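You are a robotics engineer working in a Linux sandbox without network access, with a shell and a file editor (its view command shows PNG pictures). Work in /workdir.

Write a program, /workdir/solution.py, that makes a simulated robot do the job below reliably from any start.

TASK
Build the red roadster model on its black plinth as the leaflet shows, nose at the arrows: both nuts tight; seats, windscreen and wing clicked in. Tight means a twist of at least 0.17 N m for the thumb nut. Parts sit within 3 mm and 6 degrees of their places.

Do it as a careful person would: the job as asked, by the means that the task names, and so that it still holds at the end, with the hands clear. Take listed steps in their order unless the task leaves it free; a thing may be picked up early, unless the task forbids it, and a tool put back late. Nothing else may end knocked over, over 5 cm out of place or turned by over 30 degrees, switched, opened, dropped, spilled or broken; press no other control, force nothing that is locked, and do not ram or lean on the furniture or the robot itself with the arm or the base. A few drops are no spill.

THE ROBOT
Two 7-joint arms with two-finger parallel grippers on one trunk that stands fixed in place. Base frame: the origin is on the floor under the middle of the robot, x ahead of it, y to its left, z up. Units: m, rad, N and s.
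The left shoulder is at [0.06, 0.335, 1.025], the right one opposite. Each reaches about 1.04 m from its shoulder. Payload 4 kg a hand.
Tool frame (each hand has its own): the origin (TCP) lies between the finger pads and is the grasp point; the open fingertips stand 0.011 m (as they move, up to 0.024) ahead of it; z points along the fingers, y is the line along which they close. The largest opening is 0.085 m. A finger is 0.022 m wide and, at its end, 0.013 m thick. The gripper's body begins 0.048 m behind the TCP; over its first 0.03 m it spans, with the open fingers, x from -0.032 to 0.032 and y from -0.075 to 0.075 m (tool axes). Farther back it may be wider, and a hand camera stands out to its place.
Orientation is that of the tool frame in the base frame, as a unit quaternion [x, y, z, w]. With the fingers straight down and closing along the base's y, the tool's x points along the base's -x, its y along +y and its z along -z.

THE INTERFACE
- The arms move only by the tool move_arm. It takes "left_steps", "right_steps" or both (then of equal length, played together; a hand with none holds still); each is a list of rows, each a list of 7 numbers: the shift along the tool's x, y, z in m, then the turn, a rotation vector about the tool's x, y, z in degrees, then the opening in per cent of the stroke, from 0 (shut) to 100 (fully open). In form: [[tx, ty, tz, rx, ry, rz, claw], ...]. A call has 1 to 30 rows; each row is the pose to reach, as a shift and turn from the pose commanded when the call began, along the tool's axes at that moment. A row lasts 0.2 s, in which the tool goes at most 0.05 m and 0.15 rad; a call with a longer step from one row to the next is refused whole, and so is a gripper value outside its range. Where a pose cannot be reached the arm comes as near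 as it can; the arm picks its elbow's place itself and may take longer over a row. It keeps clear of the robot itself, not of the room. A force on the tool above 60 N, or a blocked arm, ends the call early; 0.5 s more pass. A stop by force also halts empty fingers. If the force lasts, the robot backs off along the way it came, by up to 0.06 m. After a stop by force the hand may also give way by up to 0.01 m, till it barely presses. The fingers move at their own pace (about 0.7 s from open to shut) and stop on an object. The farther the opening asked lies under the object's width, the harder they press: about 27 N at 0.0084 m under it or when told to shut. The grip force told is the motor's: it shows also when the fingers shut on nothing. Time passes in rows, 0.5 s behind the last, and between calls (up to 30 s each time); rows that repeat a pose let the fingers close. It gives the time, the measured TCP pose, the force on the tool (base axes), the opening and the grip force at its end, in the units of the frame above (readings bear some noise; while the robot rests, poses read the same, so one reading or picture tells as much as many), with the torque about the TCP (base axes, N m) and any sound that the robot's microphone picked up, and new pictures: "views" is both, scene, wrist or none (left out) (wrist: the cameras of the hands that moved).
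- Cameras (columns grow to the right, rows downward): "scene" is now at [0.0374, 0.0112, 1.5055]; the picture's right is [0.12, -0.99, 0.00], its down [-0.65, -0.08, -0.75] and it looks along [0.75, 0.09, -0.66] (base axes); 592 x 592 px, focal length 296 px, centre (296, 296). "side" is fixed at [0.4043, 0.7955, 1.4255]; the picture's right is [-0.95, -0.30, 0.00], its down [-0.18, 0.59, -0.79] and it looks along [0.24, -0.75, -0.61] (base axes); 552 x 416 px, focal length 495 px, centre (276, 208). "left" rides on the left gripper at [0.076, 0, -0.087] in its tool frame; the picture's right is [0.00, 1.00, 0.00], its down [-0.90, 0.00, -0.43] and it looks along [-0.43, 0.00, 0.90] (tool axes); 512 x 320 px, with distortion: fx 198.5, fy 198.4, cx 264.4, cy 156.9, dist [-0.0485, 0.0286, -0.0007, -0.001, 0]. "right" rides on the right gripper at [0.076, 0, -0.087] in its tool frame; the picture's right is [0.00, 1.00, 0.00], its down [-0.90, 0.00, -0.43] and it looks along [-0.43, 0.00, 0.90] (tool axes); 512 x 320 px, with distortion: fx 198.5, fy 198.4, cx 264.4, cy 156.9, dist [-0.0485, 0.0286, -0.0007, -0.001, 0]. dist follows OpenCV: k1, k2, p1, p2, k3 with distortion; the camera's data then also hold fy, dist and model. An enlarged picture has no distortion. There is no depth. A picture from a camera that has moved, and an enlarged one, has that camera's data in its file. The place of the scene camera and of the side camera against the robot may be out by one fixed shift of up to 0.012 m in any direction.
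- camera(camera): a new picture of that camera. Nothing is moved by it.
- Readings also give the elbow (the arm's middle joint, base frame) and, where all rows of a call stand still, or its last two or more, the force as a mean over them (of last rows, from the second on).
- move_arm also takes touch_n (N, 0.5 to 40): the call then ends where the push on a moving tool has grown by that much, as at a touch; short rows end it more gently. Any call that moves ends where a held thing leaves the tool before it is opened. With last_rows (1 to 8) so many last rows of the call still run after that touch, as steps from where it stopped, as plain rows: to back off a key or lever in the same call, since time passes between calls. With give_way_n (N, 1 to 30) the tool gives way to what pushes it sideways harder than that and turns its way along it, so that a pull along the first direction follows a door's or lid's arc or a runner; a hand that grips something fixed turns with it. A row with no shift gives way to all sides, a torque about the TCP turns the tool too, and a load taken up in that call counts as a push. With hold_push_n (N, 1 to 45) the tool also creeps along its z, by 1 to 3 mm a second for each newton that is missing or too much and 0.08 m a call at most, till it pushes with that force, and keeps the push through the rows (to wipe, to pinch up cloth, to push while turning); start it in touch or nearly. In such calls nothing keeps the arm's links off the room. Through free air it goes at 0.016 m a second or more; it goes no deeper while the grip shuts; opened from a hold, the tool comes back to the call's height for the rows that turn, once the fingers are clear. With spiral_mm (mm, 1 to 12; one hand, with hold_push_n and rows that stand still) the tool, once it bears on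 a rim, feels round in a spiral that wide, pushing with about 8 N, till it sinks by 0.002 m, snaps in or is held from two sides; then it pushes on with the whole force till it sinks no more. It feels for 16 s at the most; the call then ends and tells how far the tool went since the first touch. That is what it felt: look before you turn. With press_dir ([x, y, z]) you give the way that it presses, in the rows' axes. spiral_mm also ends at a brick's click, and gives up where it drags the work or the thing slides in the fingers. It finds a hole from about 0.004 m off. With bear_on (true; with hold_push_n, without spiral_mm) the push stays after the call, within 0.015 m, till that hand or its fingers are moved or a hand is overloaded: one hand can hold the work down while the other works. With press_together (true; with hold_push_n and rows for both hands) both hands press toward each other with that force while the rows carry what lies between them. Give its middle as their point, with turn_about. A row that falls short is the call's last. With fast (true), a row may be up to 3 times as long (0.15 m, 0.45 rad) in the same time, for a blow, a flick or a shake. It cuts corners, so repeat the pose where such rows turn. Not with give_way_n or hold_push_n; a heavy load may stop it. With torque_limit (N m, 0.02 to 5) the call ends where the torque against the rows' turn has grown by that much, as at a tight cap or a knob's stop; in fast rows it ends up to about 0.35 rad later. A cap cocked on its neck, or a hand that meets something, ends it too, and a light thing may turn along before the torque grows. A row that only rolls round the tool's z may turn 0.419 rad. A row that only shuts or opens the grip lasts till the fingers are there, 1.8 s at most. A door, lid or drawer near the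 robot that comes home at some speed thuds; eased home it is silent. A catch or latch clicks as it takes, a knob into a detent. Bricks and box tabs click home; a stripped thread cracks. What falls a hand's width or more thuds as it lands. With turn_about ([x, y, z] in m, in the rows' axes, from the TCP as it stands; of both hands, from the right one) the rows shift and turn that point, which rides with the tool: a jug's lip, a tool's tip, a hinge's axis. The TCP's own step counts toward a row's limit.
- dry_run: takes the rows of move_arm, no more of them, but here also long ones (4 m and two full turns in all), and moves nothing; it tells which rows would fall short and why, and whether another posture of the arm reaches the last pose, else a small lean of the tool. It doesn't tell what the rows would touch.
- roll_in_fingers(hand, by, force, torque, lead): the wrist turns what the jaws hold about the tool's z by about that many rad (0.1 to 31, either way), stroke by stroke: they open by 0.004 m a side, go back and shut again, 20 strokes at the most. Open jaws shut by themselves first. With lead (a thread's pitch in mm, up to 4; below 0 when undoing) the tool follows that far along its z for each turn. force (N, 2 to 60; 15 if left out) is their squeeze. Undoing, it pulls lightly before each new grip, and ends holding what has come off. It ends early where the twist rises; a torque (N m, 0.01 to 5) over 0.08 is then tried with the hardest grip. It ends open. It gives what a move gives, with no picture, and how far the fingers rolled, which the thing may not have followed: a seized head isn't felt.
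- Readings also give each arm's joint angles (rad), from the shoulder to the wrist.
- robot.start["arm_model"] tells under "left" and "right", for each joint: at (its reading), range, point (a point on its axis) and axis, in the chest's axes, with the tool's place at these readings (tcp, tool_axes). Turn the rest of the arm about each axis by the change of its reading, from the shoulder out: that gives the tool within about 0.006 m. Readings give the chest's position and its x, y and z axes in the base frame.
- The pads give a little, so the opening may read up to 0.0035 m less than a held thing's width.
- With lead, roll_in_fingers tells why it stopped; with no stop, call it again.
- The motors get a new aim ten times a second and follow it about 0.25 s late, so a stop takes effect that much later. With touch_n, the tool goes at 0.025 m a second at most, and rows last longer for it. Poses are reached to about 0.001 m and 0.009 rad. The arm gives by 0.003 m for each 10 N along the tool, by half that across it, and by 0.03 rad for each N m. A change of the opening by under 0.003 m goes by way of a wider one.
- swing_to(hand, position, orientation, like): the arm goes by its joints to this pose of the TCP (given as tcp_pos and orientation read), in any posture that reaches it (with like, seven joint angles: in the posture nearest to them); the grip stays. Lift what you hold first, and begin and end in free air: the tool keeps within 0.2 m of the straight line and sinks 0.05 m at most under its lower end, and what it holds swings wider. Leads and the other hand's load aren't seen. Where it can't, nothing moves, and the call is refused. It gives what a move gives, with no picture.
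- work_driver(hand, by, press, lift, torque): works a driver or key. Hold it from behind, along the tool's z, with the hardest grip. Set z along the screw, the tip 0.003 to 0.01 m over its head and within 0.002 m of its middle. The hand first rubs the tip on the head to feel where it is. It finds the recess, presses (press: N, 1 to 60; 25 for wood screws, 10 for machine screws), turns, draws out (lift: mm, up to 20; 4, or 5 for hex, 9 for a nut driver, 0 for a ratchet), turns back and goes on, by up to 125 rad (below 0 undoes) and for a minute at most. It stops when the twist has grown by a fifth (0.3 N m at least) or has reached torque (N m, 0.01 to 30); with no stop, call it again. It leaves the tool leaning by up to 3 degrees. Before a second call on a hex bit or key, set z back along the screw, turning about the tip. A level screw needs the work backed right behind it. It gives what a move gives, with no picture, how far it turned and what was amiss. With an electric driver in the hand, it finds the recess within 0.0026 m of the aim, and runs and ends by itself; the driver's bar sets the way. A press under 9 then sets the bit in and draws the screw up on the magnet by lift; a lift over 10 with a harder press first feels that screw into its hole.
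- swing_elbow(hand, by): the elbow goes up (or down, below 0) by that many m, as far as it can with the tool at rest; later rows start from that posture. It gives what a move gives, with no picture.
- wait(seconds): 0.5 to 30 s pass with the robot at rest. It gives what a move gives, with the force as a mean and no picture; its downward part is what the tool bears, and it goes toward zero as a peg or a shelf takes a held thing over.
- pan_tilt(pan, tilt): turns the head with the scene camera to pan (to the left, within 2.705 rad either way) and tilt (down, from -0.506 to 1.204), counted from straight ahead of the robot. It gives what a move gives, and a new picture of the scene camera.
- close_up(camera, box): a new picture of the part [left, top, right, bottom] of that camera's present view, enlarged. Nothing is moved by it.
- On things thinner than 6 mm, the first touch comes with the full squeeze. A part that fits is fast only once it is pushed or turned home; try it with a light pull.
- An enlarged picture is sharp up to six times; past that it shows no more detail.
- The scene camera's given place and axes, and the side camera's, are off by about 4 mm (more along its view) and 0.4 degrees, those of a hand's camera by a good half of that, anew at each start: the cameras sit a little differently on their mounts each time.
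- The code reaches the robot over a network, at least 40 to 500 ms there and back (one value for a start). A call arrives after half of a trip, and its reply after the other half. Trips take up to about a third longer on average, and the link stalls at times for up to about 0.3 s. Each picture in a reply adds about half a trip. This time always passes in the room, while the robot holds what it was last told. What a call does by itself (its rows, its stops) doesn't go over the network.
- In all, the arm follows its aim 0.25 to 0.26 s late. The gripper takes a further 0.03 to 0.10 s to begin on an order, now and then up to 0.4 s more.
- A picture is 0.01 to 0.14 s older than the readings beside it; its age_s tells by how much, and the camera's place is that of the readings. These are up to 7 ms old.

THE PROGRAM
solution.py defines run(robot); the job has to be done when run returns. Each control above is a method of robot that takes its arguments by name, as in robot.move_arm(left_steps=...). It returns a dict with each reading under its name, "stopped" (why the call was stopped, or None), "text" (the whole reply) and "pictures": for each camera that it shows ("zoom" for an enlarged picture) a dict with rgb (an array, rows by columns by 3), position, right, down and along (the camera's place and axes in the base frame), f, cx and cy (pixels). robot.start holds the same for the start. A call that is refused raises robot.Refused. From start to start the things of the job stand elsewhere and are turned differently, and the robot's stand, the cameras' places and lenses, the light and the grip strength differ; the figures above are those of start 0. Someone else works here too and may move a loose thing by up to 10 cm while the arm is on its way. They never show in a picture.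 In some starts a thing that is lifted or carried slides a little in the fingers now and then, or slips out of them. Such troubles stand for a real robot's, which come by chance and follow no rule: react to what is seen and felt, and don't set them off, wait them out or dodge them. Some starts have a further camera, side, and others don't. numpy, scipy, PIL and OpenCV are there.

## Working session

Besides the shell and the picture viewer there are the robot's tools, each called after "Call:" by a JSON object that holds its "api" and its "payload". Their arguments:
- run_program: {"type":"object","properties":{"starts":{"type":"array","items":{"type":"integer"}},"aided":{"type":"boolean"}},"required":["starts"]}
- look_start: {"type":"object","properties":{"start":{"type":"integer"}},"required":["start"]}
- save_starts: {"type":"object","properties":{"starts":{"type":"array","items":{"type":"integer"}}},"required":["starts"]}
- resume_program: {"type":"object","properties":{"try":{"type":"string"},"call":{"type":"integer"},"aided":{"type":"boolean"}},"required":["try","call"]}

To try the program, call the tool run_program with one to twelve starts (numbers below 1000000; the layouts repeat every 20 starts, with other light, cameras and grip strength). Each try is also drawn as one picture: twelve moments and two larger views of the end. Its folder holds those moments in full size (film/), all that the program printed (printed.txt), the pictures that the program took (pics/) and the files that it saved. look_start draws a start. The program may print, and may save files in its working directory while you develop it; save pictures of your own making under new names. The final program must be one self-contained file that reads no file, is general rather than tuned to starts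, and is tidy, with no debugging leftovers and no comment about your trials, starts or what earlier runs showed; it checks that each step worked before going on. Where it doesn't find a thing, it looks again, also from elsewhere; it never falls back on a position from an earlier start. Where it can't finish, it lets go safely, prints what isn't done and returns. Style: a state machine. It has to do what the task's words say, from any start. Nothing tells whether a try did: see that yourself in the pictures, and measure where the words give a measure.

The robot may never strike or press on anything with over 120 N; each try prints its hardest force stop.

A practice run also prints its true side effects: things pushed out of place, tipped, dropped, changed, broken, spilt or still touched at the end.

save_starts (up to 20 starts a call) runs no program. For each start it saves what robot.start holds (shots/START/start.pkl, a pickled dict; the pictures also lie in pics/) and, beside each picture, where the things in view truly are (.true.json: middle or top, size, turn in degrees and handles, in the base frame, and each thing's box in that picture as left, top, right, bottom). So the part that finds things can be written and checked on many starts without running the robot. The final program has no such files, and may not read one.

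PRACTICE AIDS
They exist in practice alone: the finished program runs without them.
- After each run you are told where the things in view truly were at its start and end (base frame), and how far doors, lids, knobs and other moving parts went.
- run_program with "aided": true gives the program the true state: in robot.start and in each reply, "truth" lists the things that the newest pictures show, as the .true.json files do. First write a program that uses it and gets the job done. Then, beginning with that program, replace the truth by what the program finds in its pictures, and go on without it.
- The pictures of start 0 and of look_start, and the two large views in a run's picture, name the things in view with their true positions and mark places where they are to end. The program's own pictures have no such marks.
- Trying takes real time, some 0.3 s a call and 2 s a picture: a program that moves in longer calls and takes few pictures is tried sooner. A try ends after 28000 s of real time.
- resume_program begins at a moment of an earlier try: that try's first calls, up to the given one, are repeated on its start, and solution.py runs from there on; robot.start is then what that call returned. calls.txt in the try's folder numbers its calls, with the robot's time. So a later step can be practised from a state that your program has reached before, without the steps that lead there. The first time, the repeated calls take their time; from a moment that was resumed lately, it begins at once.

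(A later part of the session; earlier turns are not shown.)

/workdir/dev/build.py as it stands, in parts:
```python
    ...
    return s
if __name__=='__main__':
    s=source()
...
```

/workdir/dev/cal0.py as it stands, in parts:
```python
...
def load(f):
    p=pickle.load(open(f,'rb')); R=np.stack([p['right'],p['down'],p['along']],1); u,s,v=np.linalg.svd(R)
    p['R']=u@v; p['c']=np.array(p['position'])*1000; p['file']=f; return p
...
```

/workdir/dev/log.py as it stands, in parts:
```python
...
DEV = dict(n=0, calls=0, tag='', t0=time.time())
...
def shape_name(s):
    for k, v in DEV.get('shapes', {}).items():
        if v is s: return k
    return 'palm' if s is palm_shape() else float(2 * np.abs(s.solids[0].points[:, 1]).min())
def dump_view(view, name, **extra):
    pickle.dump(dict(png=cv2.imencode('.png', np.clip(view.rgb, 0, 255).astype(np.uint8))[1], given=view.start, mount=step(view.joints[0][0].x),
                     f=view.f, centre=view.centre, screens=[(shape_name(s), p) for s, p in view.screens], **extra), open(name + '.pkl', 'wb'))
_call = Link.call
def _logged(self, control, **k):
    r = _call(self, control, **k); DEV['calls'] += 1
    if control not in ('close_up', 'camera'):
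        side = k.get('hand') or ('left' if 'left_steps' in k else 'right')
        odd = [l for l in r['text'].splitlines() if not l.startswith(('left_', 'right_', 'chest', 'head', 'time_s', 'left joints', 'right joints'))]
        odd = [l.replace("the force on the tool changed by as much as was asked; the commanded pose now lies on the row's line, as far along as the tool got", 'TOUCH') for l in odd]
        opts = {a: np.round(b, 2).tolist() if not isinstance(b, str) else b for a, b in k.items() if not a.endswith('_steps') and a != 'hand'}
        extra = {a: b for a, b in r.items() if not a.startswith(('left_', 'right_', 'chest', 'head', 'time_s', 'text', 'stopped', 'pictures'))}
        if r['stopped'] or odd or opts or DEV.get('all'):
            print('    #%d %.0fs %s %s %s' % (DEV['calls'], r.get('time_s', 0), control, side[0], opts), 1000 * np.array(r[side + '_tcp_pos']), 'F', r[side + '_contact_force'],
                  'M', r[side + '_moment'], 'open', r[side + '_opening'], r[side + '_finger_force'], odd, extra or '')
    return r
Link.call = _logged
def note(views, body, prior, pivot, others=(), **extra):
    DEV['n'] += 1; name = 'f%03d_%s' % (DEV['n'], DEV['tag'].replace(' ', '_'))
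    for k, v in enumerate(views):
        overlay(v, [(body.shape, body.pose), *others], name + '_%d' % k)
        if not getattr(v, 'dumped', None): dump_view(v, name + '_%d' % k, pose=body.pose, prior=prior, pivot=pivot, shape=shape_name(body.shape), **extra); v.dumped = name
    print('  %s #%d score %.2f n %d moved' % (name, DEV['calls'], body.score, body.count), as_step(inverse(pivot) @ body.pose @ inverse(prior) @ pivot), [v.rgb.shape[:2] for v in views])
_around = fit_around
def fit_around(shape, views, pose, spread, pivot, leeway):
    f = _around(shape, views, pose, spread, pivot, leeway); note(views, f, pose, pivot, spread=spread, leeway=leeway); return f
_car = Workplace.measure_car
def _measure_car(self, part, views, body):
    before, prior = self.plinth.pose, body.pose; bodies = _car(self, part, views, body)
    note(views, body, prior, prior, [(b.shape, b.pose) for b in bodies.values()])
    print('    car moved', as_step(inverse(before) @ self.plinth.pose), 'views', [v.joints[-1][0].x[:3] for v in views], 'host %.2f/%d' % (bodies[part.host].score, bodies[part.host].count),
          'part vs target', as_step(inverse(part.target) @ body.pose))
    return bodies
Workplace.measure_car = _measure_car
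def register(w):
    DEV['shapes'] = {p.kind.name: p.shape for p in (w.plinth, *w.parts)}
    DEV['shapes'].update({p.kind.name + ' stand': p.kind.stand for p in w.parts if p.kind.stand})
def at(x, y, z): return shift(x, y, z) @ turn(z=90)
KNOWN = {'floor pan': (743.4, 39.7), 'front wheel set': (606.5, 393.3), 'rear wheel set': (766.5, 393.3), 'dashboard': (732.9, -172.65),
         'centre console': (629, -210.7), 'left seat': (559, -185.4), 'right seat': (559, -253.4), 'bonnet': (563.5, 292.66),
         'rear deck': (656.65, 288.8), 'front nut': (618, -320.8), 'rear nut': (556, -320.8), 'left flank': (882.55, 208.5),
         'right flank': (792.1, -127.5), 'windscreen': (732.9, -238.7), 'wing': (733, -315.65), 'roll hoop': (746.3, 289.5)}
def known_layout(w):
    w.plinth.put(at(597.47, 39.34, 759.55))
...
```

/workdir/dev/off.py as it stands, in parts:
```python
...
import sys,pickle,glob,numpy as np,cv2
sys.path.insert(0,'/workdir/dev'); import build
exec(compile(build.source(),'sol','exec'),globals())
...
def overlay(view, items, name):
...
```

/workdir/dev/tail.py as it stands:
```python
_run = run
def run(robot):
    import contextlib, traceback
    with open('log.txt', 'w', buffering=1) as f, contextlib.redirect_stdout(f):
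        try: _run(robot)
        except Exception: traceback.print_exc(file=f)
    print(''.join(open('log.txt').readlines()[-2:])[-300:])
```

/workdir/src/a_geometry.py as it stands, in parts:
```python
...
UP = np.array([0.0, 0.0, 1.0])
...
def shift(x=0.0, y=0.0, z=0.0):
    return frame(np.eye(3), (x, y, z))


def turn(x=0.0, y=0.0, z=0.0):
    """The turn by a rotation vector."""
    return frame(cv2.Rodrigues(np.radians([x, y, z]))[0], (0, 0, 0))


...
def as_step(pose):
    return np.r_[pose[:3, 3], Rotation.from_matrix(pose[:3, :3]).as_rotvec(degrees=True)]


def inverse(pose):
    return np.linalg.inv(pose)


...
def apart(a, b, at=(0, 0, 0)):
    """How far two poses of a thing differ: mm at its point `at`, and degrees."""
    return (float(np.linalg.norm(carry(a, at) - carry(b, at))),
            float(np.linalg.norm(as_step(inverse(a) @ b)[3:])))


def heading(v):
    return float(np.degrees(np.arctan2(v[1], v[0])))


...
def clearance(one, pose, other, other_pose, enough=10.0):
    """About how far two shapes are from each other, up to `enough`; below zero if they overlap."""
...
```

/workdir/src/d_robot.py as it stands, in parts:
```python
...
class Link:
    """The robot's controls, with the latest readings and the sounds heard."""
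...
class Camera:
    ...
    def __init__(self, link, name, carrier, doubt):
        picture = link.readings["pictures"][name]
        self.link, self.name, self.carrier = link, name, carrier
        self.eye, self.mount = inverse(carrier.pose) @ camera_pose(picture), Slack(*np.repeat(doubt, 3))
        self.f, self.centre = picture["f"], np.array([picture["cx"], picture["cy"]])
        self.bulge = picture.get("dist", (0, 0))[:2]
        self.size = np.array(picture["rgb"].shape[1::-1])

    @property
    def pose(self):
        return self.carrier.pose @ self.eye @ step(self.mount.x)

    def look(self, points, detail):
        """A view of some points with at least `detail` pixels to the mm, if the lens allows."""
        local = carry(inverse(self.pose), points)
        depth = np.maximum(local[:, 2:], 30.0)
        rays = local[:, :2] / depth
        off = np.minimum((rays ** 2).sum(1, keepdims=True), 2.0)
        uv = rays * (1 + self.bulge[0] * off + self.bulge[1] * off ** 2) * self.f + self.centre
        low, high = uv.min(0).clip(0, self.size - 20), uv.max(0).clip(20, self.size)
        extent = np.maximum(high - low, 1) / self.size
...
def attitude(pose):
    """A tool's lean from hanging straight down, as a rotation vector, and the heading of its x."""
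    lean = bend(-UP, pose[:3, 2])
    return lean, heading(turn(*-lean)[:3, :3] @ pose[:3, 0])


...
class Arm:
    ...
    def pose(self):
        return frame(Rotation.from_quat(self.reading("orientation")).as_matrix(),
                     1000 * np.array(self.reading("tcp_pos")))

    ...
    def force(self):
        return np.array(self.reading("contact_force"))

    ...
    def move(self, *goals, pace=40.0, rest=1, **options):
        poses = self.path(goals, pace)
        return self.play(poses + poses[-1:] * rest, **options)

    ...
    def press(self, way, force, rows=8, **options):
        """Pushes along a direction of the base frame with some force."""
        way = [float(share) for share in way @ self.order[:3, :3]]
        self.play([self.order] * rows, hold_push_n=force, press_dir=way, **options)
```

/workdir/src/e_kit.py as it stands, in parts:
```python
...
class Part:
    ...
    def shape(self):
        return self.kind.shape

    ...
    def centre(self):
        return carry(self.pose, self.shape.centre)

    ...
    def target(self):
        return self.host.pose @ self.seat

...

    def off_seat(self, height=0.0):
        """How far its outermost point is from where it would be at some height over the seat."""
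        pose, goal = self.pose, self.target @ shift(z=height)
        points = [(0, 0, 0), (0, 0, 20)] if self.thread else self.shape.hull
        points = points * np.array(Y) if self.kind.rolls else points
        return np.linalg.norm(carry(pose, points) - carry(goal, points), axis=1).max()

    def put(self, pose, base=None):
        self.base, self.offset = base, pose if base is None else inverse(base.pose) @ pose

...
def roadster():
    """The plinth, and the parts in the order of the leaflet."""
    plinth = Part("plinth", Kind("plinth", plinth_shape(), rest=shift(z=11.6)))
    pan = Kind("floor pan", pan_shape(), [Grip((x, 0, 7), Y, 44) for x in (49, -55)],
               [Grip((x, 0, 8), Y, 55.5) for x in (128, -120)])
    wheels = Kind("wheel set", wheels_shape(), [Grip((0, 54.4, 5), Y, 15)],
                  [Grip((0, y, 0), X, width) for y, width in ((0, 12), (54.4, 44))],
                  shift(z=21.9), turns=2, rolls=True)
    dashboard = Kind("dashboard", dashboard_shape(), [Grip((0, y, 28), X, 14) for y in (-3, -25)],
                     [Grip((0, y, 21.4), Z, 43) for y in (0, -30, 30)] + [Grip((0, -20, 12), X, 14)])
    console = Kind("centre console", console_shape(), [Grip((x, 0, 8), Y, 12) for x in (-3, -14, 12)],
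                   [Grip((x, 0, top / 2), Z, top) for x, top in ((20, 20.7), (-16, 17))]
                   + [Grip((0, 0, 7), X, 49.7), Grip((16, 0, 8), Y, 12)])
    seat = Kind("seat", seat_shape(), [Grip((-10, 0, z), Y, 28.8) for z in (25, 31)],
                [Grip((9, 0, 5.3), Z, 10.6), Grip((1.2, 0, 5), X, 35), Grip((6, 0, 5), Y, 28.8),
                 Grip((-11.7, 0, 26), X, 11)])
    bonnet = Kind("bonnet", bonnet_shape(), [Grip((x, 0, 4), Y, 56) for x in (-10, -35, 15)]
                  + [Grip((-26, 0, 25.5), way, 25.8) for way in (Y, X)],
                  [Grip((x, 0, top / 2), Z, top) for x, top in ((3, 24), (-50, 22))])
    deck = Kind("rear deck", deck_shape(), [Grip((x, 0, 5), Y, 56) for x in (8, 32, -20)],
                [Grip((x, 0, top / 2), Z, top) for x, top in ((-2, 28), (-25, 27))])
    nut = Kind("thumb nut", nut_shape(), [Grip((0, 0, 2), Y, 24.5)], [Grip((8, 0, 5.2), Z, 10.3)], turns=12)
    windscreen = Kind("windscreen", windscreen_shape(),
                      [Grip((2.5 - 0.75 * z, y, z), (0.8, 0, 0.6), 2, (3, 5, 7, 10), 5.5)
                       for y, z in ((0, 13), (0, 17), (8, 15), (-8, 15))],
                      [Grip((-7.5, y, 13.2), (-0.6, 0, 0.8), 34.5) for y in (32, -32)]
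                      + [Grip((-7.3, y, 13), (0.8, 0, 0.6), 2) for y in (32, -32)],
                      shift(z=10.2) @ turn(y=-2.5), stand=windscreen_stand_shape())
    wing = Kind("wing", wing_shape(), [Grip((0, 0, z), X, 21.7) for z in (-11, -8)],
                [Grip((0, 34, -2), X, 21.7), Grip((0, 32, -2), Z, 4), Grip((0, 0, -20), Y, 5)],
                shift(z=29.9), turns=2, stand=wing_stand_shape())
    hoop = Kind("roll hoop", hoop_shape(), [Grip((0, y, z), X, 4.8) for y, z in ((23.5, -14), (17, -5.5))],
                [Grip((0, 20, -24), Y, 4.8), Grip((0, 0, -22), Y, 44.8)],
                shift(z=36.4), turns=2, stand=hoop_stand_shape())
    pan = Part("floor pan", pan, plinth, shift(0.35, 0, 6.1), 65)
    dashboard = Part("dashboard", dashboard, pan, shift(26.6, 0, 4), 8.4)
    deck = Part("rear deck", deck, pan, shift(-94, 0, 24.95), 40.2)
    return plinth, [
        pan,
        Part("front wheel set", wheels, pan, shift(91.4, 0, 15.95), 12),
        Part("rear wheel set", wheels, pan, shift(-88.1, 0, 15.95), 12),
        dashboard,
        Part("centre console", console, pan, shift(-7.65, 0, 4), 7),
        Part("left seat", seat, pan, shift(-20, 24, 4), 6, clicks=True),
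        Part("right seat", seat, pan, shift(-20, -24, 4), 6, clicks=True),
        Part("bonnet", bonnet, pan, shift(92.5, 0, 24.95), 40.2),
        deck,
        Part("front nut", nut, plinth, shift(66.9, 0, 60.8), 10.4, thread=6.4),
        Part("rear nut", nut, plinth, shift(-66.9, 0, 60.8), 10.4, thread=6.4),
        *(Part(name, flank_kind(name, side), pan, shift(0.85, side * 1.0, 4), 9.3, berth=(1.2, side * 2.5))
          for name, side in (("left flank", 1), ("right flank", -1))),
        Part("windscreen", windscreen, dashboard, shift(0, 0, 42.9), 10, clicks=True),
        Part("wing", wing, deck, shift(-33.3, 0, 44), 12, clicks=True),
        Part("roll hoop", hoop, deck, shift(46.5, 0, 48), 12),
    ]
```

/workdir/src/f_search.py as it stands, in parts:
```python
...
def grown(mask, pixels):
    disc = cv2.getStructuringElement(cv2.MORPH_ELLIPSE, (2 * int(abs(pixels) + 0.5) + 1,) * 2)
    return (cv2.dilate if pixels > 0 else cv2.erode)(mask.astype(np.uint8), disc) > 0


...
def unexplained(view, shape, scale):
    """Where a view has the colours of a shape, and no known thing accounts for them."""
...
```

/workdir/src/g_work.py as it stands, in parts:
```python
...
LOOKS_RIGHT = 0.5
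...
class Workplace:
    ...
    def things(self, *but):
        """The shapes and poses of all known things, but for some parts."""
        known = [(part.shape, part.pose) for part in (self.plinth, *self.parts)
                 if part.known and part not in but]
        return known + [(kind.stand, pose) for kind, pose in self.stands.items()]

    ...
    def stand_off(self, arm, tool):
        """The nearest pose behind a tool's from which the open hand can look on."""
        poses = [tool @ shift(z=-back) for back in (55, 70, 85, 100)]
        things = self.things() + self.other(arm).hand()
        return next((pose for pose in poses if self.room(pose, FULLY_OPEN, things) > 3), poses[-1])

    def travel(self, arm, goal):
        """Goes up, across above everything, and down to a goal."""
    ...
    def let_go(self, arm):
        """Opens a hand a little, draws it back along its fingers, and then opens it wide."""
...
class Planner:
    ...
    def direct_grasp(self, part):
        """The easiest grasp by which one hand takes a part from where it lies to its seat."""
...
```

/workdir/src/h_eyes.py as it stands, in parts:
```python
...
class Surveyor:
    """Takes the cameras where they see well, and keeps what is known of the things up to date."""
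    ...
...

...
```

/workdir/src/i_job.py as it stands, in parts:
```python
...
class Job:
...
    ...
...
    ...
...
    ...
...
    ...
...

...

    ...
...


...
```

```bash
            ends = sorted(carry(plinth.pose, [(80, 0, 0), (-80, 0, 0)]),
                          key=lambda end: np.linalg.norm(end - arm.shoulder))
            for end, twist, tilt in ((0, -100, 32), (1, -30, -15), (0, 40, 8), (1, 110, 32)):
                yaw = heading(ends[end] - arm.shoulder) + arm.side * twist
                poses = (arm.vantage(ends[end], yaw, less, 255, yaw) for less in range(tilt, -60, -4))
                pose = next(filter(arm.reaches, poses), None)
                if pose is None:
                    continue
                work.travel(arm, pose)
                corners = carry(plinth.pose, plinth.shape.around(12 if views else 30))
                views.append(self.view(arm.camera, corners, 1.7))
                if len(views) == 1:
                    fit = fit_around(plinth.shape, views, plinth.pose, (5, 5, 5, 0, 0, 2),
                                     plinth.pose, (26, 26, 16, 0, 0, 2))
                else:
                    slack = Slack(10, 10, 10, 0, 0, 2)
                    fit = Body(plinth.shape, plinth.pose, (slack, plinth.pose))
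                    for reach in (7, 2):
                        align([fit], views, [slack, *mounts], reach)
                plinth.put(fit.pose)
        if fit.worth < LOOKS_RIGHT:
            raise Setback("the hands' cameras don't make out the plinth")

    def calibrate_head(self):
        """Sets the head's camera by the plinth as the hands saw it, and finds the board."""
        work, plinth, camera = self.work, self.work.plinth, self.work.head.camera
        view = self.look(camera, plinth, 30)
        found = fit_around(plinth.shape, [view], plinth.pose, (9, 9, 9, 0, 0, 1), plinth.pose,
                           (26, 26, 0, 0, 0, 0))
        camera.mount.x = as_step(inverse(view.start) @ plinth.pose @ inverse(found.pose) @ view.pose)
        for reach in (4, 2):
            align([Body(plinth.shape, plinth.pose)], [view], [camera.mount], reach)
        surroundings = carry(plinth.pose, plinth.shape.around((400, 400, 0)))
        work.outline = board_outline(camera.look(surroundings, 0.8), plinth)

    def take_stock(self):
        """Checks with the head that the loose parts lie as known, and looks for the missing."""
        work = self.work
        for arm in work.arms:
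            work.park(arm)
        low, high = work.outline.min(axis=0), work.outline.max(axis=0)
        view = self.look_over(work.head.camera, low - (30, 30, 0), high + (30, 30, 60), 1.6)
        for part in work.parts:
            if part.known and not part.fitted:
                fit = self.measure_lying(part, [view], 3)
                if fit.count > 60 and fit.score < (0.3 if part.kind.stand else LOOKS_RIGHT):
                    part.forget()
        while True:
            missing, view.screens = [part for part in work.parts if not part.known], work.things()
            for kind, fit in find_upright({part.kind: 0 for part in missing}, view, low, high):
                part = next((part for part in missing if part.kind is kind and not part.known), None)
                if part and not crowded(fit.shape, fit.pose, view, 3):
                    part.put(fit.pose @ kind.rest)
                    if kind.stand:
                        work.stands[kind] = fit.pose
                    view.screens = work.things()
            if not any(part.known for part in missing):
                return

    def likely_places(self, part):
        """Where a missing part may lie: as the head finds it, as last seen, or at an odd blot."""
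        work = self.work
        self.take_stock()
        places = [part.centre] if part.known else []
        places += [] if part.last_seen is None else [part.last_seen]
        part.forget()
        yield from places
        for arm in work.arms:
            work.park(arm)
        low, high = work.outline.min(axis=0) - (60, 400, 0), work.outline.max(axis=0) + (40, 400, 0)
        view = self.look_over(work.head.camera, low, high, 1.0)
        odd = grown(unexplained(view, part.shape, 1.0), 4).astype(np.uint8)
        _, _, sizes, middles = cv2.connectedComponentsWithStats(odd)
        shares = sizes[:, 2:4].max(axis=1) / part.shape.size.max()
        odd = view.on_level(middles[(shares > 0.5) & (shares < 2.2)], work.board + 10)
        odd = odd[np.all((odd >= low)[:, :2] & (odd <= high)[:, :2], axis=1)]
        origin = places[-1] if places else work.plinth.centre
        yield from odd[np.argsort(np.linalg.norm(odd - origin, axis=1))[:5]]

    def look_for(self, part, place):
        """Looks round a place from two sides, and tells whether the part is there."""
        work, views, eye = self.work, [], None
        point = np.r_[place[:2], work.board + 20]
        arm = min(work.arms, key=lambda arm: np.linalg.norm(point - arm.shoulder))
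        low, high = point - (70, 70, 30), point + (70, 70, 70)
        rim = np.array([0.5, 0.5, 0]) * part.shape.size.max()
        work.park(work.other(arm))
        while len(views) < 2 and self.step_aside(arm, point, eye, work.things()):
            views.append(self.look_over(arm.camera, low - rim, high + rim, 2.2))
            eye = arm.camera.pose[:3, 3]
        fit = find_anyhow(part.kind, views, low, high) if views else None
        if fit and fit.worth > LOOKS_RIGHT:
            part.put(part.kind.righted(fit.pose))
        return part.known

    def step_aside(self, arm, point, eye, things):
        """Takes a camera to where it adds most to an eye's view of a point, if there is room."""
        choices = []
        for twist, tilt in itertools.product(range(-120, 121, 20), range(-40, 41, 10)):
            yaw = heading(point - arm.shoulder) + twist
            pose = arm.vantage(point, yaw, tilt, 250, yaw)
            if arm.reaches(pose):
                place = (pose @ arm.camera.eye)[:3, 3]
                spread = 0 if eye is None else np.linalg.norm(bend(place - point, eye - point))
                hidden = any(shape.hides(carry(inverse(at), [point]), carry(inverse(at), place))
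                             for shape, at in things)
                choices.append((hidden + arm.strain(pose) / 2 + abs(tilt) / 200
                                - min(spread / 45, 1), pose))
        return self.take_first_free(arm, choices)

    def witness(self, arm, part):
        """Takes a free hand to where it sees from the side how the other one fits a part."""
        holder, choices = self.work.other(arm), []
        pose = part.target @ shift(z=part.depth)
        point, screens = carry(pose, part.shape.centre), self.work.things(part) + holder.hand()
        for swing, tilt in itertools.product(range(-60, 61, 15), (62, 48)):
            bearing = arm.side * 90 + swing
            tools = [arm.vantage(point, bearing, tilt, 310, bearing + way * skew, -way * 0.65)
                     for way in (1, -1) for skew in (90, 60)]
            tool = min(filter(arm.reaches, tools), key=arm.strain, default=None)
            if tool is not None:
                place = (tool @ arm.camera.eye)[:3, 3]
                seen = part.shape.edges_seen(pose, place, screens).weight.sum()
                sights = unit([place - point, holder.camera.pose[:3, 3] - point])
                gain = np.log(np.linalg.norm(np.cross(*sights)) ** 2 * seen + 1)
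                choices.append((arm.strain(tool) / 2 + 0.2 * (swing / 60) ** 2 - gain, tool))
        return self.take_first_free(arm, choices)

    def take_first_free(self, arm, choices):
        """Goes to the cheapest of some (cost, pose) that is clear of everything."""
        work = self.work
        for _, pose in sorted(choices, key=lambda choice: choice[0]):
            hand = carry(pose, np.vstack([fingers_shape(FULLY_OPEN).hull, palm_shape().skin]))
            gaps = [shape.gap(carry(inverse(at), hand)).min() for shape, at in work.other(arm).hand()]
            if (hand[:, 2].min() > work.board + 75 and min(gaps) > 70
                    and work.room(pose, FULLY_OPEN, work.things()) > 5):
                work.travel(arm, pose)
                return True
        return False

    def measure_lying(self, part, views, leeway, swing=0):
        """Fits a part within some mm of where it is expected, or swung round from there."""
        pivot = shift(*part.centre)
        pose = pivot @ turn(z=swing) @ inverse(pivot) @ part.pose
        yaw = 0 if part.thread else min(np.degrees(2 * leeway / part.shape.size.max()), 20)
        tilt = 0.8 if part.kind.stand else 0.4
        return fit_around(part.shape, views, pose, (3, 3, 0.4, tilt, tilt, yaw), pivot,
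                          (leeway, leeway, 0, 0, 0, yaw))

    def locate(self, part, views):
        """Measures a part where it lies, and those of its neighbours that show as well."""
        swings = (0, 180) if part.kind.turns == 1 else (0,)
        fit = max((self.measure_lying(part, views, 12, swing) for swing in swings),
                  key=lambda fit: fit.worth)
        if fit.worth < LOOKS_RIGHT:
            part.forget()
            raise Setback("it isn't where it was")
        part.put(fit.pose)
        for other in self.work.parts:
            if other.known and other.base is None and other is not part:
                pivot = shift(*other.centre)
                fit = fit_near(other.shape, views, other.pose, (1, 1, 0.1, 0, 0, 0.5), pivot)
                if fit.count > 150 and fit.score > 0.65:
                    other.put(fit.pose)

    def measure_held(self, part, views):
        """Fits a part that may have slid or turned in the fingers."""
        arm = part.base
        pivot = arm.pose @ shift(z=fingertip(arm.opening) - 8)
        fit = fit_around(part.shape, views, part.pose, (3, 0.5, 3, 0.8, 4, 0.8), pivot,
                         (15, 0, 15, 0, 14, 0))
        if fit.worth < LOOKS_RIGHT - 0.05:
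            raise Setback("it can't be made out in the fingers")
        return fit

    def measure_seated(self, part, views):
        """Fits a part that should rest on the car."""
        return fit_around(part.shape, views, part.pose, (2, 2, 3, 2, 2, 2), shift(*part.centre),
                          (3, 3, 8, 0, 0, 0))

    def measure_car(self, part, views, fit):
        """Fits the car and, against it, a part that is on its way there."""
        bodies, slacks = {}, []
        for each in (self.work.plinth, *self.work.parts):
            if each.host is None:
                slack, start, joints = Slack(1, 1, 0.3, 0.03, 0.03, 0.3), each.pose, []
            elif each.fitted and each is not part:
                slack = Slack(0.3, 0.3, 0.3, 0.15, 0.15, 0.3)
                start, joints = bodies[each.host].start @ each.seat, bodies[each.host].joints
            else:
                continue
            bodies[each] = Body(each.shape, start, (slack, start), *joints)
            slacks.append(slack)
        for view in views:
            slacks.append(Slack(0.35, 0.35, 0.35, 0, 0, 0))
            view.joints.append((slacks[-1], shift()))
        align([fit, *bodies.values()], views, [*slacks, *(slack for slack, _ in fit.joints)], 2.0)
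        for each, body in bodies.items():
            each.put(body.pose, each.host)
        part.put(fit.pose, part.base)
        return bodies
E
cat > src/i_job.py <<'E'


# ---------------------------------------------------------------------------------------------
# The job
# ---------------------------------------------------------------------------------------------

NUT_TORQUE = 0.25
MOST_SETBACKS = 8
SEATED_WITHIN = 2.4

State = enum.Enum("State", "SURVEY CHOOSE SEARCH APPROACH PICK BRING PASS_ON INSERT CLICK RELEASE "
                           "CHECK SCREW INSPECT RECOVER GIVE_UP DONE")


class Job:
    """The state machine. Each state is a method that checks its step and names the next state."""

    def __init__(self, robot):
        self.work = Workplace(robot)
        self.plan, self.eyes = Planner(self.work), Surveyor(self.work)
        self.part, self.grasp, self.setbacks = self.work.plinth, None, collections.Counter()

    def run(self):
        state = State.SURVEY
        while state is not State.DONE:
            try:
                state = getattr(self, state.name.lower())()
            except Setback as setback:
                print(f"{self.part.name}: {setback}")
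                self.setbacks[self.part] += 1
                if self.setbacks[self.part] > MOST_SETBACKS + 3:
                    break
                tired = self.setbacks[self.part] > MOST_SETBACKS
                state = State.GIVE_UP if tired else State.RECOVER
        undone = [part.name for part in self.work.parts if not part.fitted]
        print("Not done: " + ", ".join(undone) if undone else "The roadster is built.")

    def survey(self):
        """Finds the plinth, sets the cameras by it, and finds the parts."""
        for arm in self.work.arms:
            self.work.park(arm)
        self.eyes.find_plinth()
        self.eyes.calibrate_hands()
        for arm in self.work.arms:
            self.work.park(arm)
        self.eyes.calibrate_head()
        self.eyes.take_stock()
        return State.CHOOSE

    def choose(self):
        """Takes the next part of the leaflet, and plans how to get it to its seat."""
        undone = [part for part in self.work.parts if not part.fitted]
        if not undone:
            return State.INSPECT
        part = self.part = undone[0]
        if not part.known:
            return State.SEARCH
        self.grasp = self.plan.direct_grasp(part) or self.plan.first_of_two(part)
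        if self.grasp is None:
            part.forget()
            raise Setback("there is no room for the fingers")
        return State.APPROACH

    def search(self):
        if any(self.eyes.look_for(self.part, place) for place in self.eyes.likely_places(self.part)):
            return State.CHOOSE
        raise Setback("it is nowhere to be seen")

    def approach(self):
        """Brings the open hand near the part, and measures it from there."""
        work, part, grasp, arm = self.work, self.part, self.grasp, self.grasp.arm
        work.park(work.other(arm))
        stand_off, before, views = work.stand_off(arm, part.pose @ grasp.entry), part.pose, []
        eye = (stand_off @ arm.camera.eye)[:3, 3]
        if part.kind.stand and self.eyes.step_aside(arm, part.centre, eye, work.things(part)):
            views.append(self.eyes.look(arm.camera, part, 25))
        work.travel(arm, stand_off)
        self.eyes.locate(part, views + [self.eyes.look(arm.camera, part, 25)])
        if apart(before, part.pose)[1] > 30 or not self.plan.can_pick(part, grasp, -0.3):
            raise Setback("it lies otherwise than planned")
        return State.PICK

    def pick(self):
        """Closes the fingers on the part, and lifts it or takes it from the other hand."""
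        work, part, grasp, arm = self.work, self.part, self.grasp, self.grasp.arm
        giver, goal, width = part.base, part.pose @ grasp.entry, grasp.grip.width
        arm.aim = grasp.opening
        arm.move(goal @ shift(z=(inverse(goal) @ arm.order)[2, 3]), rest=4)
        arm.move(goal, pace=5, touch_n=6)
        if apart(arm.pose, goal)[0] > 3:
            raise Setback("the fingers don't get to it")
        under = carry(arm.pose, fingers_shape(round(arm.aim)).hull)[:, 2].min() - work.floor(part)
        if carry(part.pose @ grasp.likeness, grasp.grip.at)[2] < work.floor(part) + 3.5 > under + 0:
            pass
        arm.set_fingers(0)
        if not max(width - 3, width / 2) < arm.opening < width + 4:
            raise Setback("the fingers don't hold it")
        arm.load = width
        part.put(arm.pose @ grasp.hold, arm)
        work.link.sounds.clear()
        if giver:
            work.let_go(giver)
        else:
            self.lift()
        return State.BRING

    def bring(self):
        """Carries the part over its seat, and measures it against the car with both cameras."""
        work, part, arm = self.work, self.part, self.part.base
        if not self.can_seat():
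            return State.PASS_ON
        work.park(work.other(arm))
        heights = np.arange(part.depth + 12, 120, 3)
        height = next((height for height in heights if all(
            clearance(part.shape, part.target @ shift(*part.berth, height), *thing) >= 10
            for thing in work.things(part))), heights[-1])
        work.travel(arm, self.over_seat(*part.berth, height + 4))
        self.eyes.witness(work.other(arm), part)
        self.measure_in_hand()
        return State.INSERT if self.can_seat() else State.PASS_ON

    def pass_on(self):
        """Holds the part out to the other hand, which can grip it as its seat needs."""
        work, part, giver = self.work, self.part, self.part.base
        taker = work.other(giver)
        work.park(taker)
        relay = self.plan.relay(part, [self.held()])
        if relay is None:
            work.put_down(part)
            raise Setback("the other hand can't take it over")
        _, grasp, meeting = relay
        work.travel(giver, meeting @ inverse(part.offset))
        work.travel(taker, part.pose @ grasp.entry @ shift(z=-130))
        taker.move(work.stand_off(taker, part.pose @ grasp.entry), rest=2)
        views = [self.eyes.look(arm.camera, part, 25) for arm in work.arms]
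        part.put(self.eyes.measure_held(part, views).pose, giver)
        if not self.plan.can_meet(part, self.held(), grasp, 0.3):
            raise Setback("it is held otherwise than planned")
        self.grasp = grasp
        return State.PICK

    def insert(self):
        """Lowers the part into its seat by touch, and feels round if it lands on a rim."""
        part, arm = self.part, self.part.base
        arm.move(self.over_seat(*part.berth, part.height))
        arm.move(self.over_seat(*part.berth, part.depth + 3),
                 self.over_seat(0, 0, part.depth + 2.5), pace=4, touch_n=5)
        if not self.sink():
            arm.press(-UP, 12, rows=2, spiral_mm=3)
            self.sink()
        return State.CLICK if part.clicks else State.RELEASE

    def click(self):
        """Presses harder until the catch is heard to take, or holds against a light pull."""
        arm = self.part.base
        for force in (13, 18):
            if not self.clicked():
                arm.press(-UP, force)
        if not self.clicked() and not arm.move(shift(z=3) @ arm.pose, pace=0.5, touch_n=2.5):
            raise Setback("it doesn't click in")
        return State.RELEASE

    def release(self):
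        """Makes sure that the part is in its seat, and lets go of it."""
        part, arm = self.part, self.part.base
        arm.move(arm.pose)
        self.measure_in_hand()
        if part.off_seat(part.thread) > SEATED_WITHIN:
            raise Setback("it hasn't gone into its seat")
        part.put(part.pose)
        self.work.let_go(arm)
        return State.CHECK

    def check(self):
        """Looks whether the part has stayed in its seat."""
        part = self.part
        views = [self.eyes.look(arm.camera, part, 20) for arm in self.work.arms]
        fit = self.eyes.measure_seated(part, views)
        if fit.worth < LOOKS_RIGHT - 0.05:
            part.forget()
            raise Setback("it isn't seen in its seat")
        self.eyes.measure_car(part, views, fit)
        if part.thread and not part.tight and part.off_seat(part.height) < SEATED_WITHIN:
            return State.SCREW
        if part.off_seat() > SEATED_WITHIN:
            part.tight = False
            raise Setback("it isn't in its seat")
        part.put(part.pose, part.host)
        return State.CHOOSE

    def screw(self):
        """Runs a nut down its stud until the wrist feels the torque."""
        work, part, arm = self.work, self.part, self.grasp.arm
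        grip, rolled = part.kind.grips[0], 0.0
        goal = part.target @ shift(z=part.height) @ grip.tool(0, 0, -1.0)
        goal = tool_pose(goal[:3, 3], attitude(goal)[0], attitude(arm.order)[1])
        arm.aim = grip.width + grip.play
        arm.move(goal @ shift(z=-30), rest=4)
        if arm.move(goal, pace=5, touch_n=6):
            raise Setback("the fingers don't get round it")
        while not part.tight and rolled < 2 * np.pi * (part.thread + 2.5):
            reply = work.link.call("roll_in_fingers", hand=arm.name, by=25, force=15,
                                   torque=NUT_TORQUE, lead=1.0)
            arm.recount()
            rolled += max(reply["fingers rolled"], 3)
            part.tight = "rose to the torque" in reply["text"]
        part.put(part.target)
        work.let_go(arm)
        if not part.tight:
            raise Setback("it doesn't get tight")
        return State.CHECK

    def inspect(self):
        for arm in self.work.arms:
            self.work.park(arm)
        return State.DONE

    def recover(self):
        """Gets the hands clear, and goes on from what is still held or known."""
        work, part = self.work, self.part
        if part is work.plinth:
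            return State.SURVEY
        for arm in work.arms:
            if arm.aim < FULLY_OPEN and not (part.base is arm and arm.holding):
                if part.base in (arm, None):
                    part.forget()
                work.let_go(arm)
        if part.base in work.arms:
            self.lift()
            if self.setbacks[part] % 3:
                return State.BRING
            work.put_down(part)
        return State.CHOOSE

    def give_up(self):
        if self.part.base in self.work.arms and self.part.base.holding:
            self.lift()
            self.work.put_down(self.part)
        for arm in self.work.arms:
            if arm.aim < FULLY_OPEN:
                self.work.let_go(arm)
            self.work.park(arm)
        return State.DONE

    def held(self):
        """The grasp as it is now."""
        arm = self.part.base
        return Grasp(arm, replace(self.grasp.grip, width=arm.opening), self.part.offset)

    def can_seat(self):
        return self.plan.can_seat(self.part, self.held(), margin=-1.5)

    def over_seat(self, x, y, z):
        """The tool's pose that takes the held part to some place over its seat."""
        return self.part.target @ shift(x, y, z) @ inverse(self.part.offset)

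    def measure_in_hand(self):
        part = self.part
        views = [self.eyes.look(arm.camera, part, 20, part.target) for arm in self.work.arms]
        self.eyes.measure_car(part, views, self.eyes.measure_held(part, views))

    def lift(self):
        """Draws the held part gently off whatever it rests on."""
        part, arm = self.part, self.part.base
        way = part.pose[:3, 2] if part.pose[2, 2] > 0.98 else UP
        seated = np.linalg.norm((part.pose - part.target)[:2, 3]) < 8
        rise = max(25, seated * (part.depth + 5 - part.height))
        if arm.move(shift(*rise * way) @ arm.order, pace=4, touch_n=20):
            raise Setback("it is caught on something")

    def sink(self):
        """Lowers the held part as long as it gives way, and tells whether it has got home."""
        part, arm, before = self.part, self.part.base, np.inf
        while part.thread + 0.7 < part.height < before - 0.5:
            before = part.height
            arm.move(self.over_seat(0, 0, -2.5), pace=1.0 if part.depth < 20 else 1.5, touch_n=5)
        if not part.thread:
            arm.press(-UP, 8)
        return part.height < part.thread + 1.5

    def clicked(self):
        """Whether a catch was heard to take, and not to come loose again."""
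        catches = [sound for sound in self.work.link.sounds if sound in ("snap", "click", "pop")]
        return bool(catches) and catches[-1] != "pop"


def run(robot):
    Job(robot).run()
E
python3 - <<'E'
p='/workdir/src/i_job.py'; s=open(p).read()
a=s.index('        under = carry(arm.pose'); b=s.index('        arm.set_fingers(0)')
s=s[:a]+'''        if carry(part.pose, part.shape.hull)[:, 2].max() < work.floor(part) + 8:
            arm.move(shift(z=-4) @ arm.order, pace=0.5, touch_n=3)
'''+s[b:]
open(p,'w').write(s)
E
python3 dev/build.py; python3 -c "import pyflakes" 2>&1
```

```text
2191 lines
Traceback (most recent call last):
  File "<string>", line 1, in <module>
    import pyflakes
ModuleNotFoundError: No module named 'pyflakes'
```

```bash
cd /workdir; cat > dev/sub.py <<'E'
def sub(path, *pairs):
    path='/workdir/'+path; s=open(path).read()
    for a,b in pairs:
        assert s.count(a)==1,(path,a,s.count(a)); s=s.replace(a,b)
    open(path,'w').write(s)
E
python3 - <<'E'
import sys; sys.path.insert(0,'dev')
from sub import sub
sub('src/e_kit.py',('''    def off_seat(self, height=0.0):''','''    @property
    def on_stud(self):
        return self.thread and self.height < self.thread + 1.5 and self.off_seat(self.height) < 2.5

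    def off_seat(self, height=0.0):'''))
sub('src/d_robot.py',('''        """Pushes along a direction of the base frame with some force."""''','''        """Pushes along a direction of the base frame with some force, and eases off."""'''),
('''hold_push_n=force, press_dir=way, **options)
''','''hold_push_n=force, press_dir=way, **options)
        self.move(self.pose)
'''))
sub('src/i_job.py',
('''            return State.SEARCH
        self.grasp =''','''            return State.SEARCH
        if part.on_stud:
            return State.SCREW
        self.grasp ='''),
('''        arm.move(arm.pose)
        self.measure_in_hand()''','''        self.measure_in_hand()'''),
('''        if part.thread and not part.tight and part.off_seat(part.height) < SEATED_WITHIN:
            return State.SCREW
        if part.off_seat() > SEATED_WITHIN:
''','''        if part.on_stud and not part.tight:
            return State.SCREW
        if part.off_seat() > SEATED_WITHIN:
'''),
('''        arm.aim = grip.width + grip.play
        arm.move(goal @ shift(z=-30), rest=4)
''','''        arm.aim = grip.width + grip.play
        work.travel(arm, goal @ shift(z=-30))
'''),
('''        part.put(part.target)
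        work.let_go(arm)''','''        part.put(part.target @ shift(z=max(part.height + arm.pose[2, 3] - goal[2, 3], 0)))
        work.let_go(arm)'''))
sub('src/h_eyes.py',
('''        odd = grown(unexplained(view, part.shape, 1.0), 4).astype(np.uint8)''','''        shape = part.shape if part.kind in work.stands else part.kind.laid_out
        odd = grown(unexplained(view, shape, 1.0), 4).astype(np.uint8)'''),
('''        fit = find_anyhow(part.kind, views, low, high) if views else None
        if fit and fit.worth > LOOKS_RIGHT:
''','''        if not views:
            return False
        fit = self.measure_seated(part, views, part.target)
        if fit.worth < 0.65:
            fit = max(fit, find_anyhow(part.kind, views, low, high), key=lambda fit: fit.worth)
        if fit.worth > LOOKS_RIGHT:
'''),
('''    def measure_seated(self, part, views):
        """Fits a part that should rest on the car."""
        return fit_around(part.shape, views, part.pose, (2, 2, 3, 2, 2, 2), shift(*part.centre),
                          (3, 3, 8, 0, 0, 0))''','''    def measure_seated(self, part, views, pose):
        """Fits a part that should rest on the car in about some pose."""
        return fit_around(part.shape, views, pose, (2, 2, 3, 2, 2, 2),
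                          pose @ shift(*part.shape.centre), (3, 3, 8, 0, 0, 0))'''))
sub('src/i_job.py',("self.eyes.measure_seated(part, views)","self.eyes.measure_seated(part, views, part.pose)"))
s=open('dev/log.py').read()
a=s.index('_call = Link.call')
s=s[:a]+'''_call = Link.call
def _logged(self, control, **k):
    r = _call(self, control, **k); DEV['calls'] += 1; DEV['time'] = r.get('time_s', 0)
    if control not in ('close_up', 'camera', 'pan_tilt'):
        side = k.get('hand') or ('left' if 'left_steps' in k else 'right')
        odd = [l for l in r['text'].splitlines() if not l.startswith(('left_', 'right_', 'chest', 'head', 'time_s', 'left joints', 'right joints'))]
        odd = [l.replace("the force on the tool changed by as much as was asked; the commanded pose now lies on the row's line, as far along as the tool got", 'TOUCH') for l in odd]
        opts = ' '.join('%s=%s' % (a, b) for a, b in k.items() if not a.endswith('_steps') and a not in ('hand', 'press_dir'))
        F = np.array(r[side + '_contact_force']); job = DEV.get('job'); h = ''
        if job and job.part.base in job.work.arms and abs(job.part.height) < 30 and job.part.off_seat(job.part.height) < 10: h = 'gap %s' % as_step(inverse(job.part.target) @ job.part.pose)
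        loud = odd or opts or np.linalg.norm(F) > 2.5
        print('   %s#%d %s %s' % (' ' if loud else '.', DEV['calls'], side[0], opts), (1000 * np.array(r[side + '_tcp_pos'])).round(1), 'F', F, 'M', r[side + '_moment'], 'open %.1f' % (1000 * r[side + '_opening']), h, *odd)
    return r
Link.call = _logged
def note(views, body, prior, pivot, others=(), **extra):
    DEV['n'] += 1; name = 'f%03d_%s' % (DEV['n'], DEV['tag'].replace(' ', '_'))
    for k, v in enumerate(views):
        if v.rgb.shape[1] > 1300 and getattr(v, 'dumped', None): continue
        overlay(v, [(body.shape, body.pose), *others], name + '_%d' % k)
        if not getattr(v, 'dumped', None): dump_view(v, name + '_%d' % k, pose=body.pose, prior=prior, pivot=pivot, shape=shape_name(body.shape), **extra); v.dumped = name
    print('  %s %s %.2f/%d moved' % (name, shape_name(body.shape), body.score, body.count), as_step(inverse(pivot) @ body.pose @ inverse(prior) @ pivot))
_around = fit_around
def fit_around(shape, views, pose, spread, pivot, leeway):
    f = _around(shape, views, pose, spread, pivot, leeway)
    if leeway[0] != 3 or leeway[2] or f.score < 0.65: note(views, f, pose, pivot, spread=spread, leeway=leeway)
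    return f
_anyhow = find_anyhow
def find_anyhow(kind, views, low, high):
    f = _anyhow(kind, views, low, high); note(views, f, shift(), shift(), low=low, high=high, anyhow=True); return f
_car = Surveyor.measure_car
def _measure_car(self, part, views, body):
    before, prior = self.work.plinth.pose, body.pose; bodies = _car(self, part, views, body)
    note(views, body, prior, prior, [(b.shape, b.pose) for b in bodies.values()])
    print('    car moved', as_step(inverse(before) @ self.work.plinth.pose)[:3], 'vs target', as_step(inverse(part.target) @ body.pose), 'off %.1f' % part.off_seat(part.height if part.base else 0),
          'low', ['%s %.2f/%d' % (p.name, b.score, b.count) for p, b in bodies.items() if b.count > 40 and b.score < 0.55])
    return bodies
Surveyor.measure_car = _measure_car
_stock = Surveyor.take_stock
def _take_stock(self):
    before = {p: p.pose for p in self.work.parts if p.known}; _stock(self)
    print('  stock: missing', [p.name for p in self.work.parts if not p.known], 'changed', [(p.name, p.centre.round().tolist(), round(heading(p.pose[:3, 0]))) for p in self.work.parts if p.known and before and not p.fitted and (p not in before or apart(before[p], p.pose)[0] > 3)])
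Surveyor.take_stock = _take_stock
def _state(name):
    method = getattr(Job, name)
    def logged(self):
        DEV['job'] = self; w = self.work
        if 'shapes' not in DEV:
            DEV['shapes'] = {p.kind.name: p.shape for p in (w.plinth, *w.parts)}
            DEV['shapes'].update({p.kind.name + ' stand': p.kind.stand for p in w.parts if p.kind.stand})
        if name != 'choose': print(' >', name, '#%d' % DEV['calls'], '%.0fs' % DEV.get('time', 0), '%.0fs real' % (time.time() - DEV['t0']))
        DEV['tag'] = self.part.name + '_' + name
        try: nxt = method(self)
        except Setback as e: DEV.setdefault('setbacks', []).append('%s/%s: %s' % (self.part.name, name, str(e)[:60])); raise
        if name == 'choose':
            print('==', self.part.name, '->', nxt.name, '%.0fs real' % (time.time() - DEV['t0']))
            if nxt is State.APPROACH:
                g = self.grasp; print('   grasp', g.arm.name, 'cost %.2f' % g.cost, g.grip.at, 'play', g.grip.play, 'cant', g.cant, 'lean', attitude(self.part.pose @ g.entry)[0].round(), attitude(self.part.target @ inverse(g.hold))[0].round())
        if name == 'survey': print('   plinth', as_step(w.plinth.pose), [a.camera.mount.x for a in w.arms])
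        return nxt
    setattr(Job, name, logged)
for _s in State:
    if _s is not State.DONE: _state(_s.name.lower())
'''
open('dev/log.py','w').write(s)
open('dev/tail.py','w').write('''_run = run
def run(robot):
    import contextlib, traceback
    with open('log.txt', 'w', buffering=1) as f, contextlib.redirect_stdout(f):
        try: _run(robot)
        except Exception: traceback.print_exc(file=f)
    print(''.join(open('log.txt').readlines()[-1:])[-200:], DEV.get('setbacks', [])[:6], '%.0fs real' % (time.time() - DEV['t0']))
''')
open('dev/short.py','w').write('''# dev: a short build that feels for the seats of the last parts
_sink = Job.sink
def sink(self):
    part = self.part
    if part.name in ('wing', 'roll hoop', 'windscreen'):
        arm = part.base
        for k in range(4):
            before = part.height; arm.move(self.over_seat(0, 0, -14), pace=1.0, touch_n=4)
            if before - part.height < 0.4: break
        arm.press(-UP, 8)
        if part.clicks and not self.clicked(): arm.press(-UP, 13)
        print('   SEAT', part.name, part.height)
        if part.height < 5: part.seat = part.seat @ shift(z=part.height)
        return part.height < 1.5
    return _sink(self)
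def run(robot):
    job = Job(robot)
    if round(robot.start['head pan, tilt'][0], 3) in (0.026, 0.166):
        Job.sink = sink; survey = Job.survey
        def short(self):
            nxt = survey(self); w = self.work; first = [w.parts[k] for k in (0, 3, 8, 13, 14, 15)]
            w.parts = first + [p for p in w.parts if p not in first]; return nxt
        Job.survey = short; choose = Job.choose
        Job.choose = lambda self: State.INSPECT if self.work.parts[5].fitted else choose(self)
    job.run()
''')
open('dev/sl.py','w').write('''"""sl.py log [from] [to] [-a]: part of a log; quiet moves only with -a"""
import sys
a=[x for x in sys.argv[1:] if x!='-a']; on=len(a)<2
for l in open(a[0]):
    if len(a)>1 and l.startswith('== '+a[1]): on=True
    elif len(a)>2 and on and l.startswith('== '+a[2]): break
    if on and ('-a' in sys.argv or not l.startswith('   .')): print(' '.join(l.replace('[ ','[').split())[:230].replace('[ ','['))
''')
E
python3 dev/build.py log.py short.py tail.py
cat > /tmp/plan2.py <<'E'
import sys,time; sys.path.insert(0,'/workdir/dev')
from off import *
def at(x,y,z): return shift(x,y,z)@turn(z=90)
KNOWN = {'floor pan': (743.4, 39.7), 'front wheel set': (606.5, 393.3), 'rear wheel set': (766.5, 393.3), 'dashboard': (732.9, -172.65),
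         'centre console': (629, -210.7), 'left seat': (559, -185.4), 'right seat': (559, -253.4), 'bonnet': (563.5, 292.66),
         'rear deck': (656.65, 288.8), 'front nut': (618, -320.8), 'rear nut': (556, -320.8), 'left flank': (882.55, 208.5),
         'right flank': (792.1, -127.5), 'windscreen': (732.9, -238.7), 'wing': (733, -315.65), 'roll hoop': (746.3, 289.5)}
class Fake: start=pickle.load(open('/workdir/shots/0/start.pkl','rb'))
def world(upto=0):
    job=Job(Fake); w=job.work; w.plinth.put(at(597.47,39.34,759.55)); w.outline=np.array([(512,439,748),(512,-359,748),(865,-359,748),(865,439,748.)])
    for k,p in enumerate(w.parts):
        spot=at(*KNOWN[p.name],748); p.put(spot@p.kind.rest)
        if p.kind.stand: w.stands[p.kind]=spot
        if k<upto: p.put(p.target,p.host)
    return job,w
if __name__=='__main__':
    job,w=world()
    for p in w.parts:
        t0=time.time(); g=job.plan.direct_grasp(p); job.part,job.grasp=p,g
        hs=np.arange(p.depth+12,120,3); h=next(h for h in hs if all(clearance(p.shape,p.target@shift(*p.berth,h),*t)>=10 for t in w.things(p)))
        print(p.name,g.arm.name,'%.2f'%g.cost,g.grip.at,g.grip.play,g.cant,attitude(p.pose@g.entry)[0].round(),'stand-off %.0f'%apart(w.stand_off(g.arm,p.pose@g.entry),p.pose@g.entry)[0],'hover',h,'%.1fs'%(time.time()-t0))
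        p.put(p.target,p.host)
E
python3 /tmp/plan2.py
```

```text
2321 lines
floor pan left 1.33 (49, 0, 7) 10.0 0 [-10.   0.   0.] stand-off 55 hover 77 0.5s
front wheel set left 0.39 (0, 54.4, 5) 10.0 0 [ 0. -0.  0.] stand-off 55 hover 24 0.5s
rear wheel set left 0.36 (0, 54.4, 5) 10.0 0 [ 0. -0.  0.] stand-off 55 hover 27 0.4s
dashboard right 0.98 (0, -25, 28) 10.0 0 [ -0. -10.   0.] stand-off 55 hover 32.4 0.8s
centre console right 0.33 (-3, 0, 8) 10.0 0 [ 0. -0.  0.] stand-off 55 hover 55 0.7s
left seat right 0.29 (-10, 0, 25) 10.0 0 [ 0. -0.  0.] stand-off 55 hover 36 0.5s
right seat right 0.36 (-10, 0, 25) 10.0 0 [ 0. -0.  0.] stand-off 55 hover 36 0.4s
bonnet left 0.30 (-10, 0, 4) 10.0 0 [ 0. -0.  0.] stand-off 55 hover 52.2 0.6s
rear deck left 0.33 (8, 0, 5) 10.0 0 [ 0. -0.  0.] stand-off 55 hover 52.2 0.3s
front nut right 0.84 (0, 0, 2) 10.0 0 [ 0. -0.  0.] stand-off 55 hover 22.4 0.2s
rear nut right 0.03 (0, 0, 2) 10.0 0 [ 0. -0.  0.] stand-off 55 hover 22.4 0.3s
left flank left 3.42 (-4, 51.5, 17) 10.0 11 [ -0. -11.   0.] stand-off 55 hover 63.3 1.3s
right flank right 4.65 (-4, -51.5, 17) 10.0 -15 [ 10. -15.   0.] stand-off 55 hover 63.3 1.1s
windscreen right 0.90 (-7.25, 0, 13) 5.5 -3 [36. -5.  0.] stand-off 55 hover 22 0.8s
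wing right 0.12 (0, 0, -11) 10.0 0 [ 0. -0.  0.] stand-off 55 hover 27 0.6s
roll hoop left 0.13 (0, 23.5, -14) 10.0 0 [ 0. -0.  0.] stand-off 55 hover 30 0.6s
```

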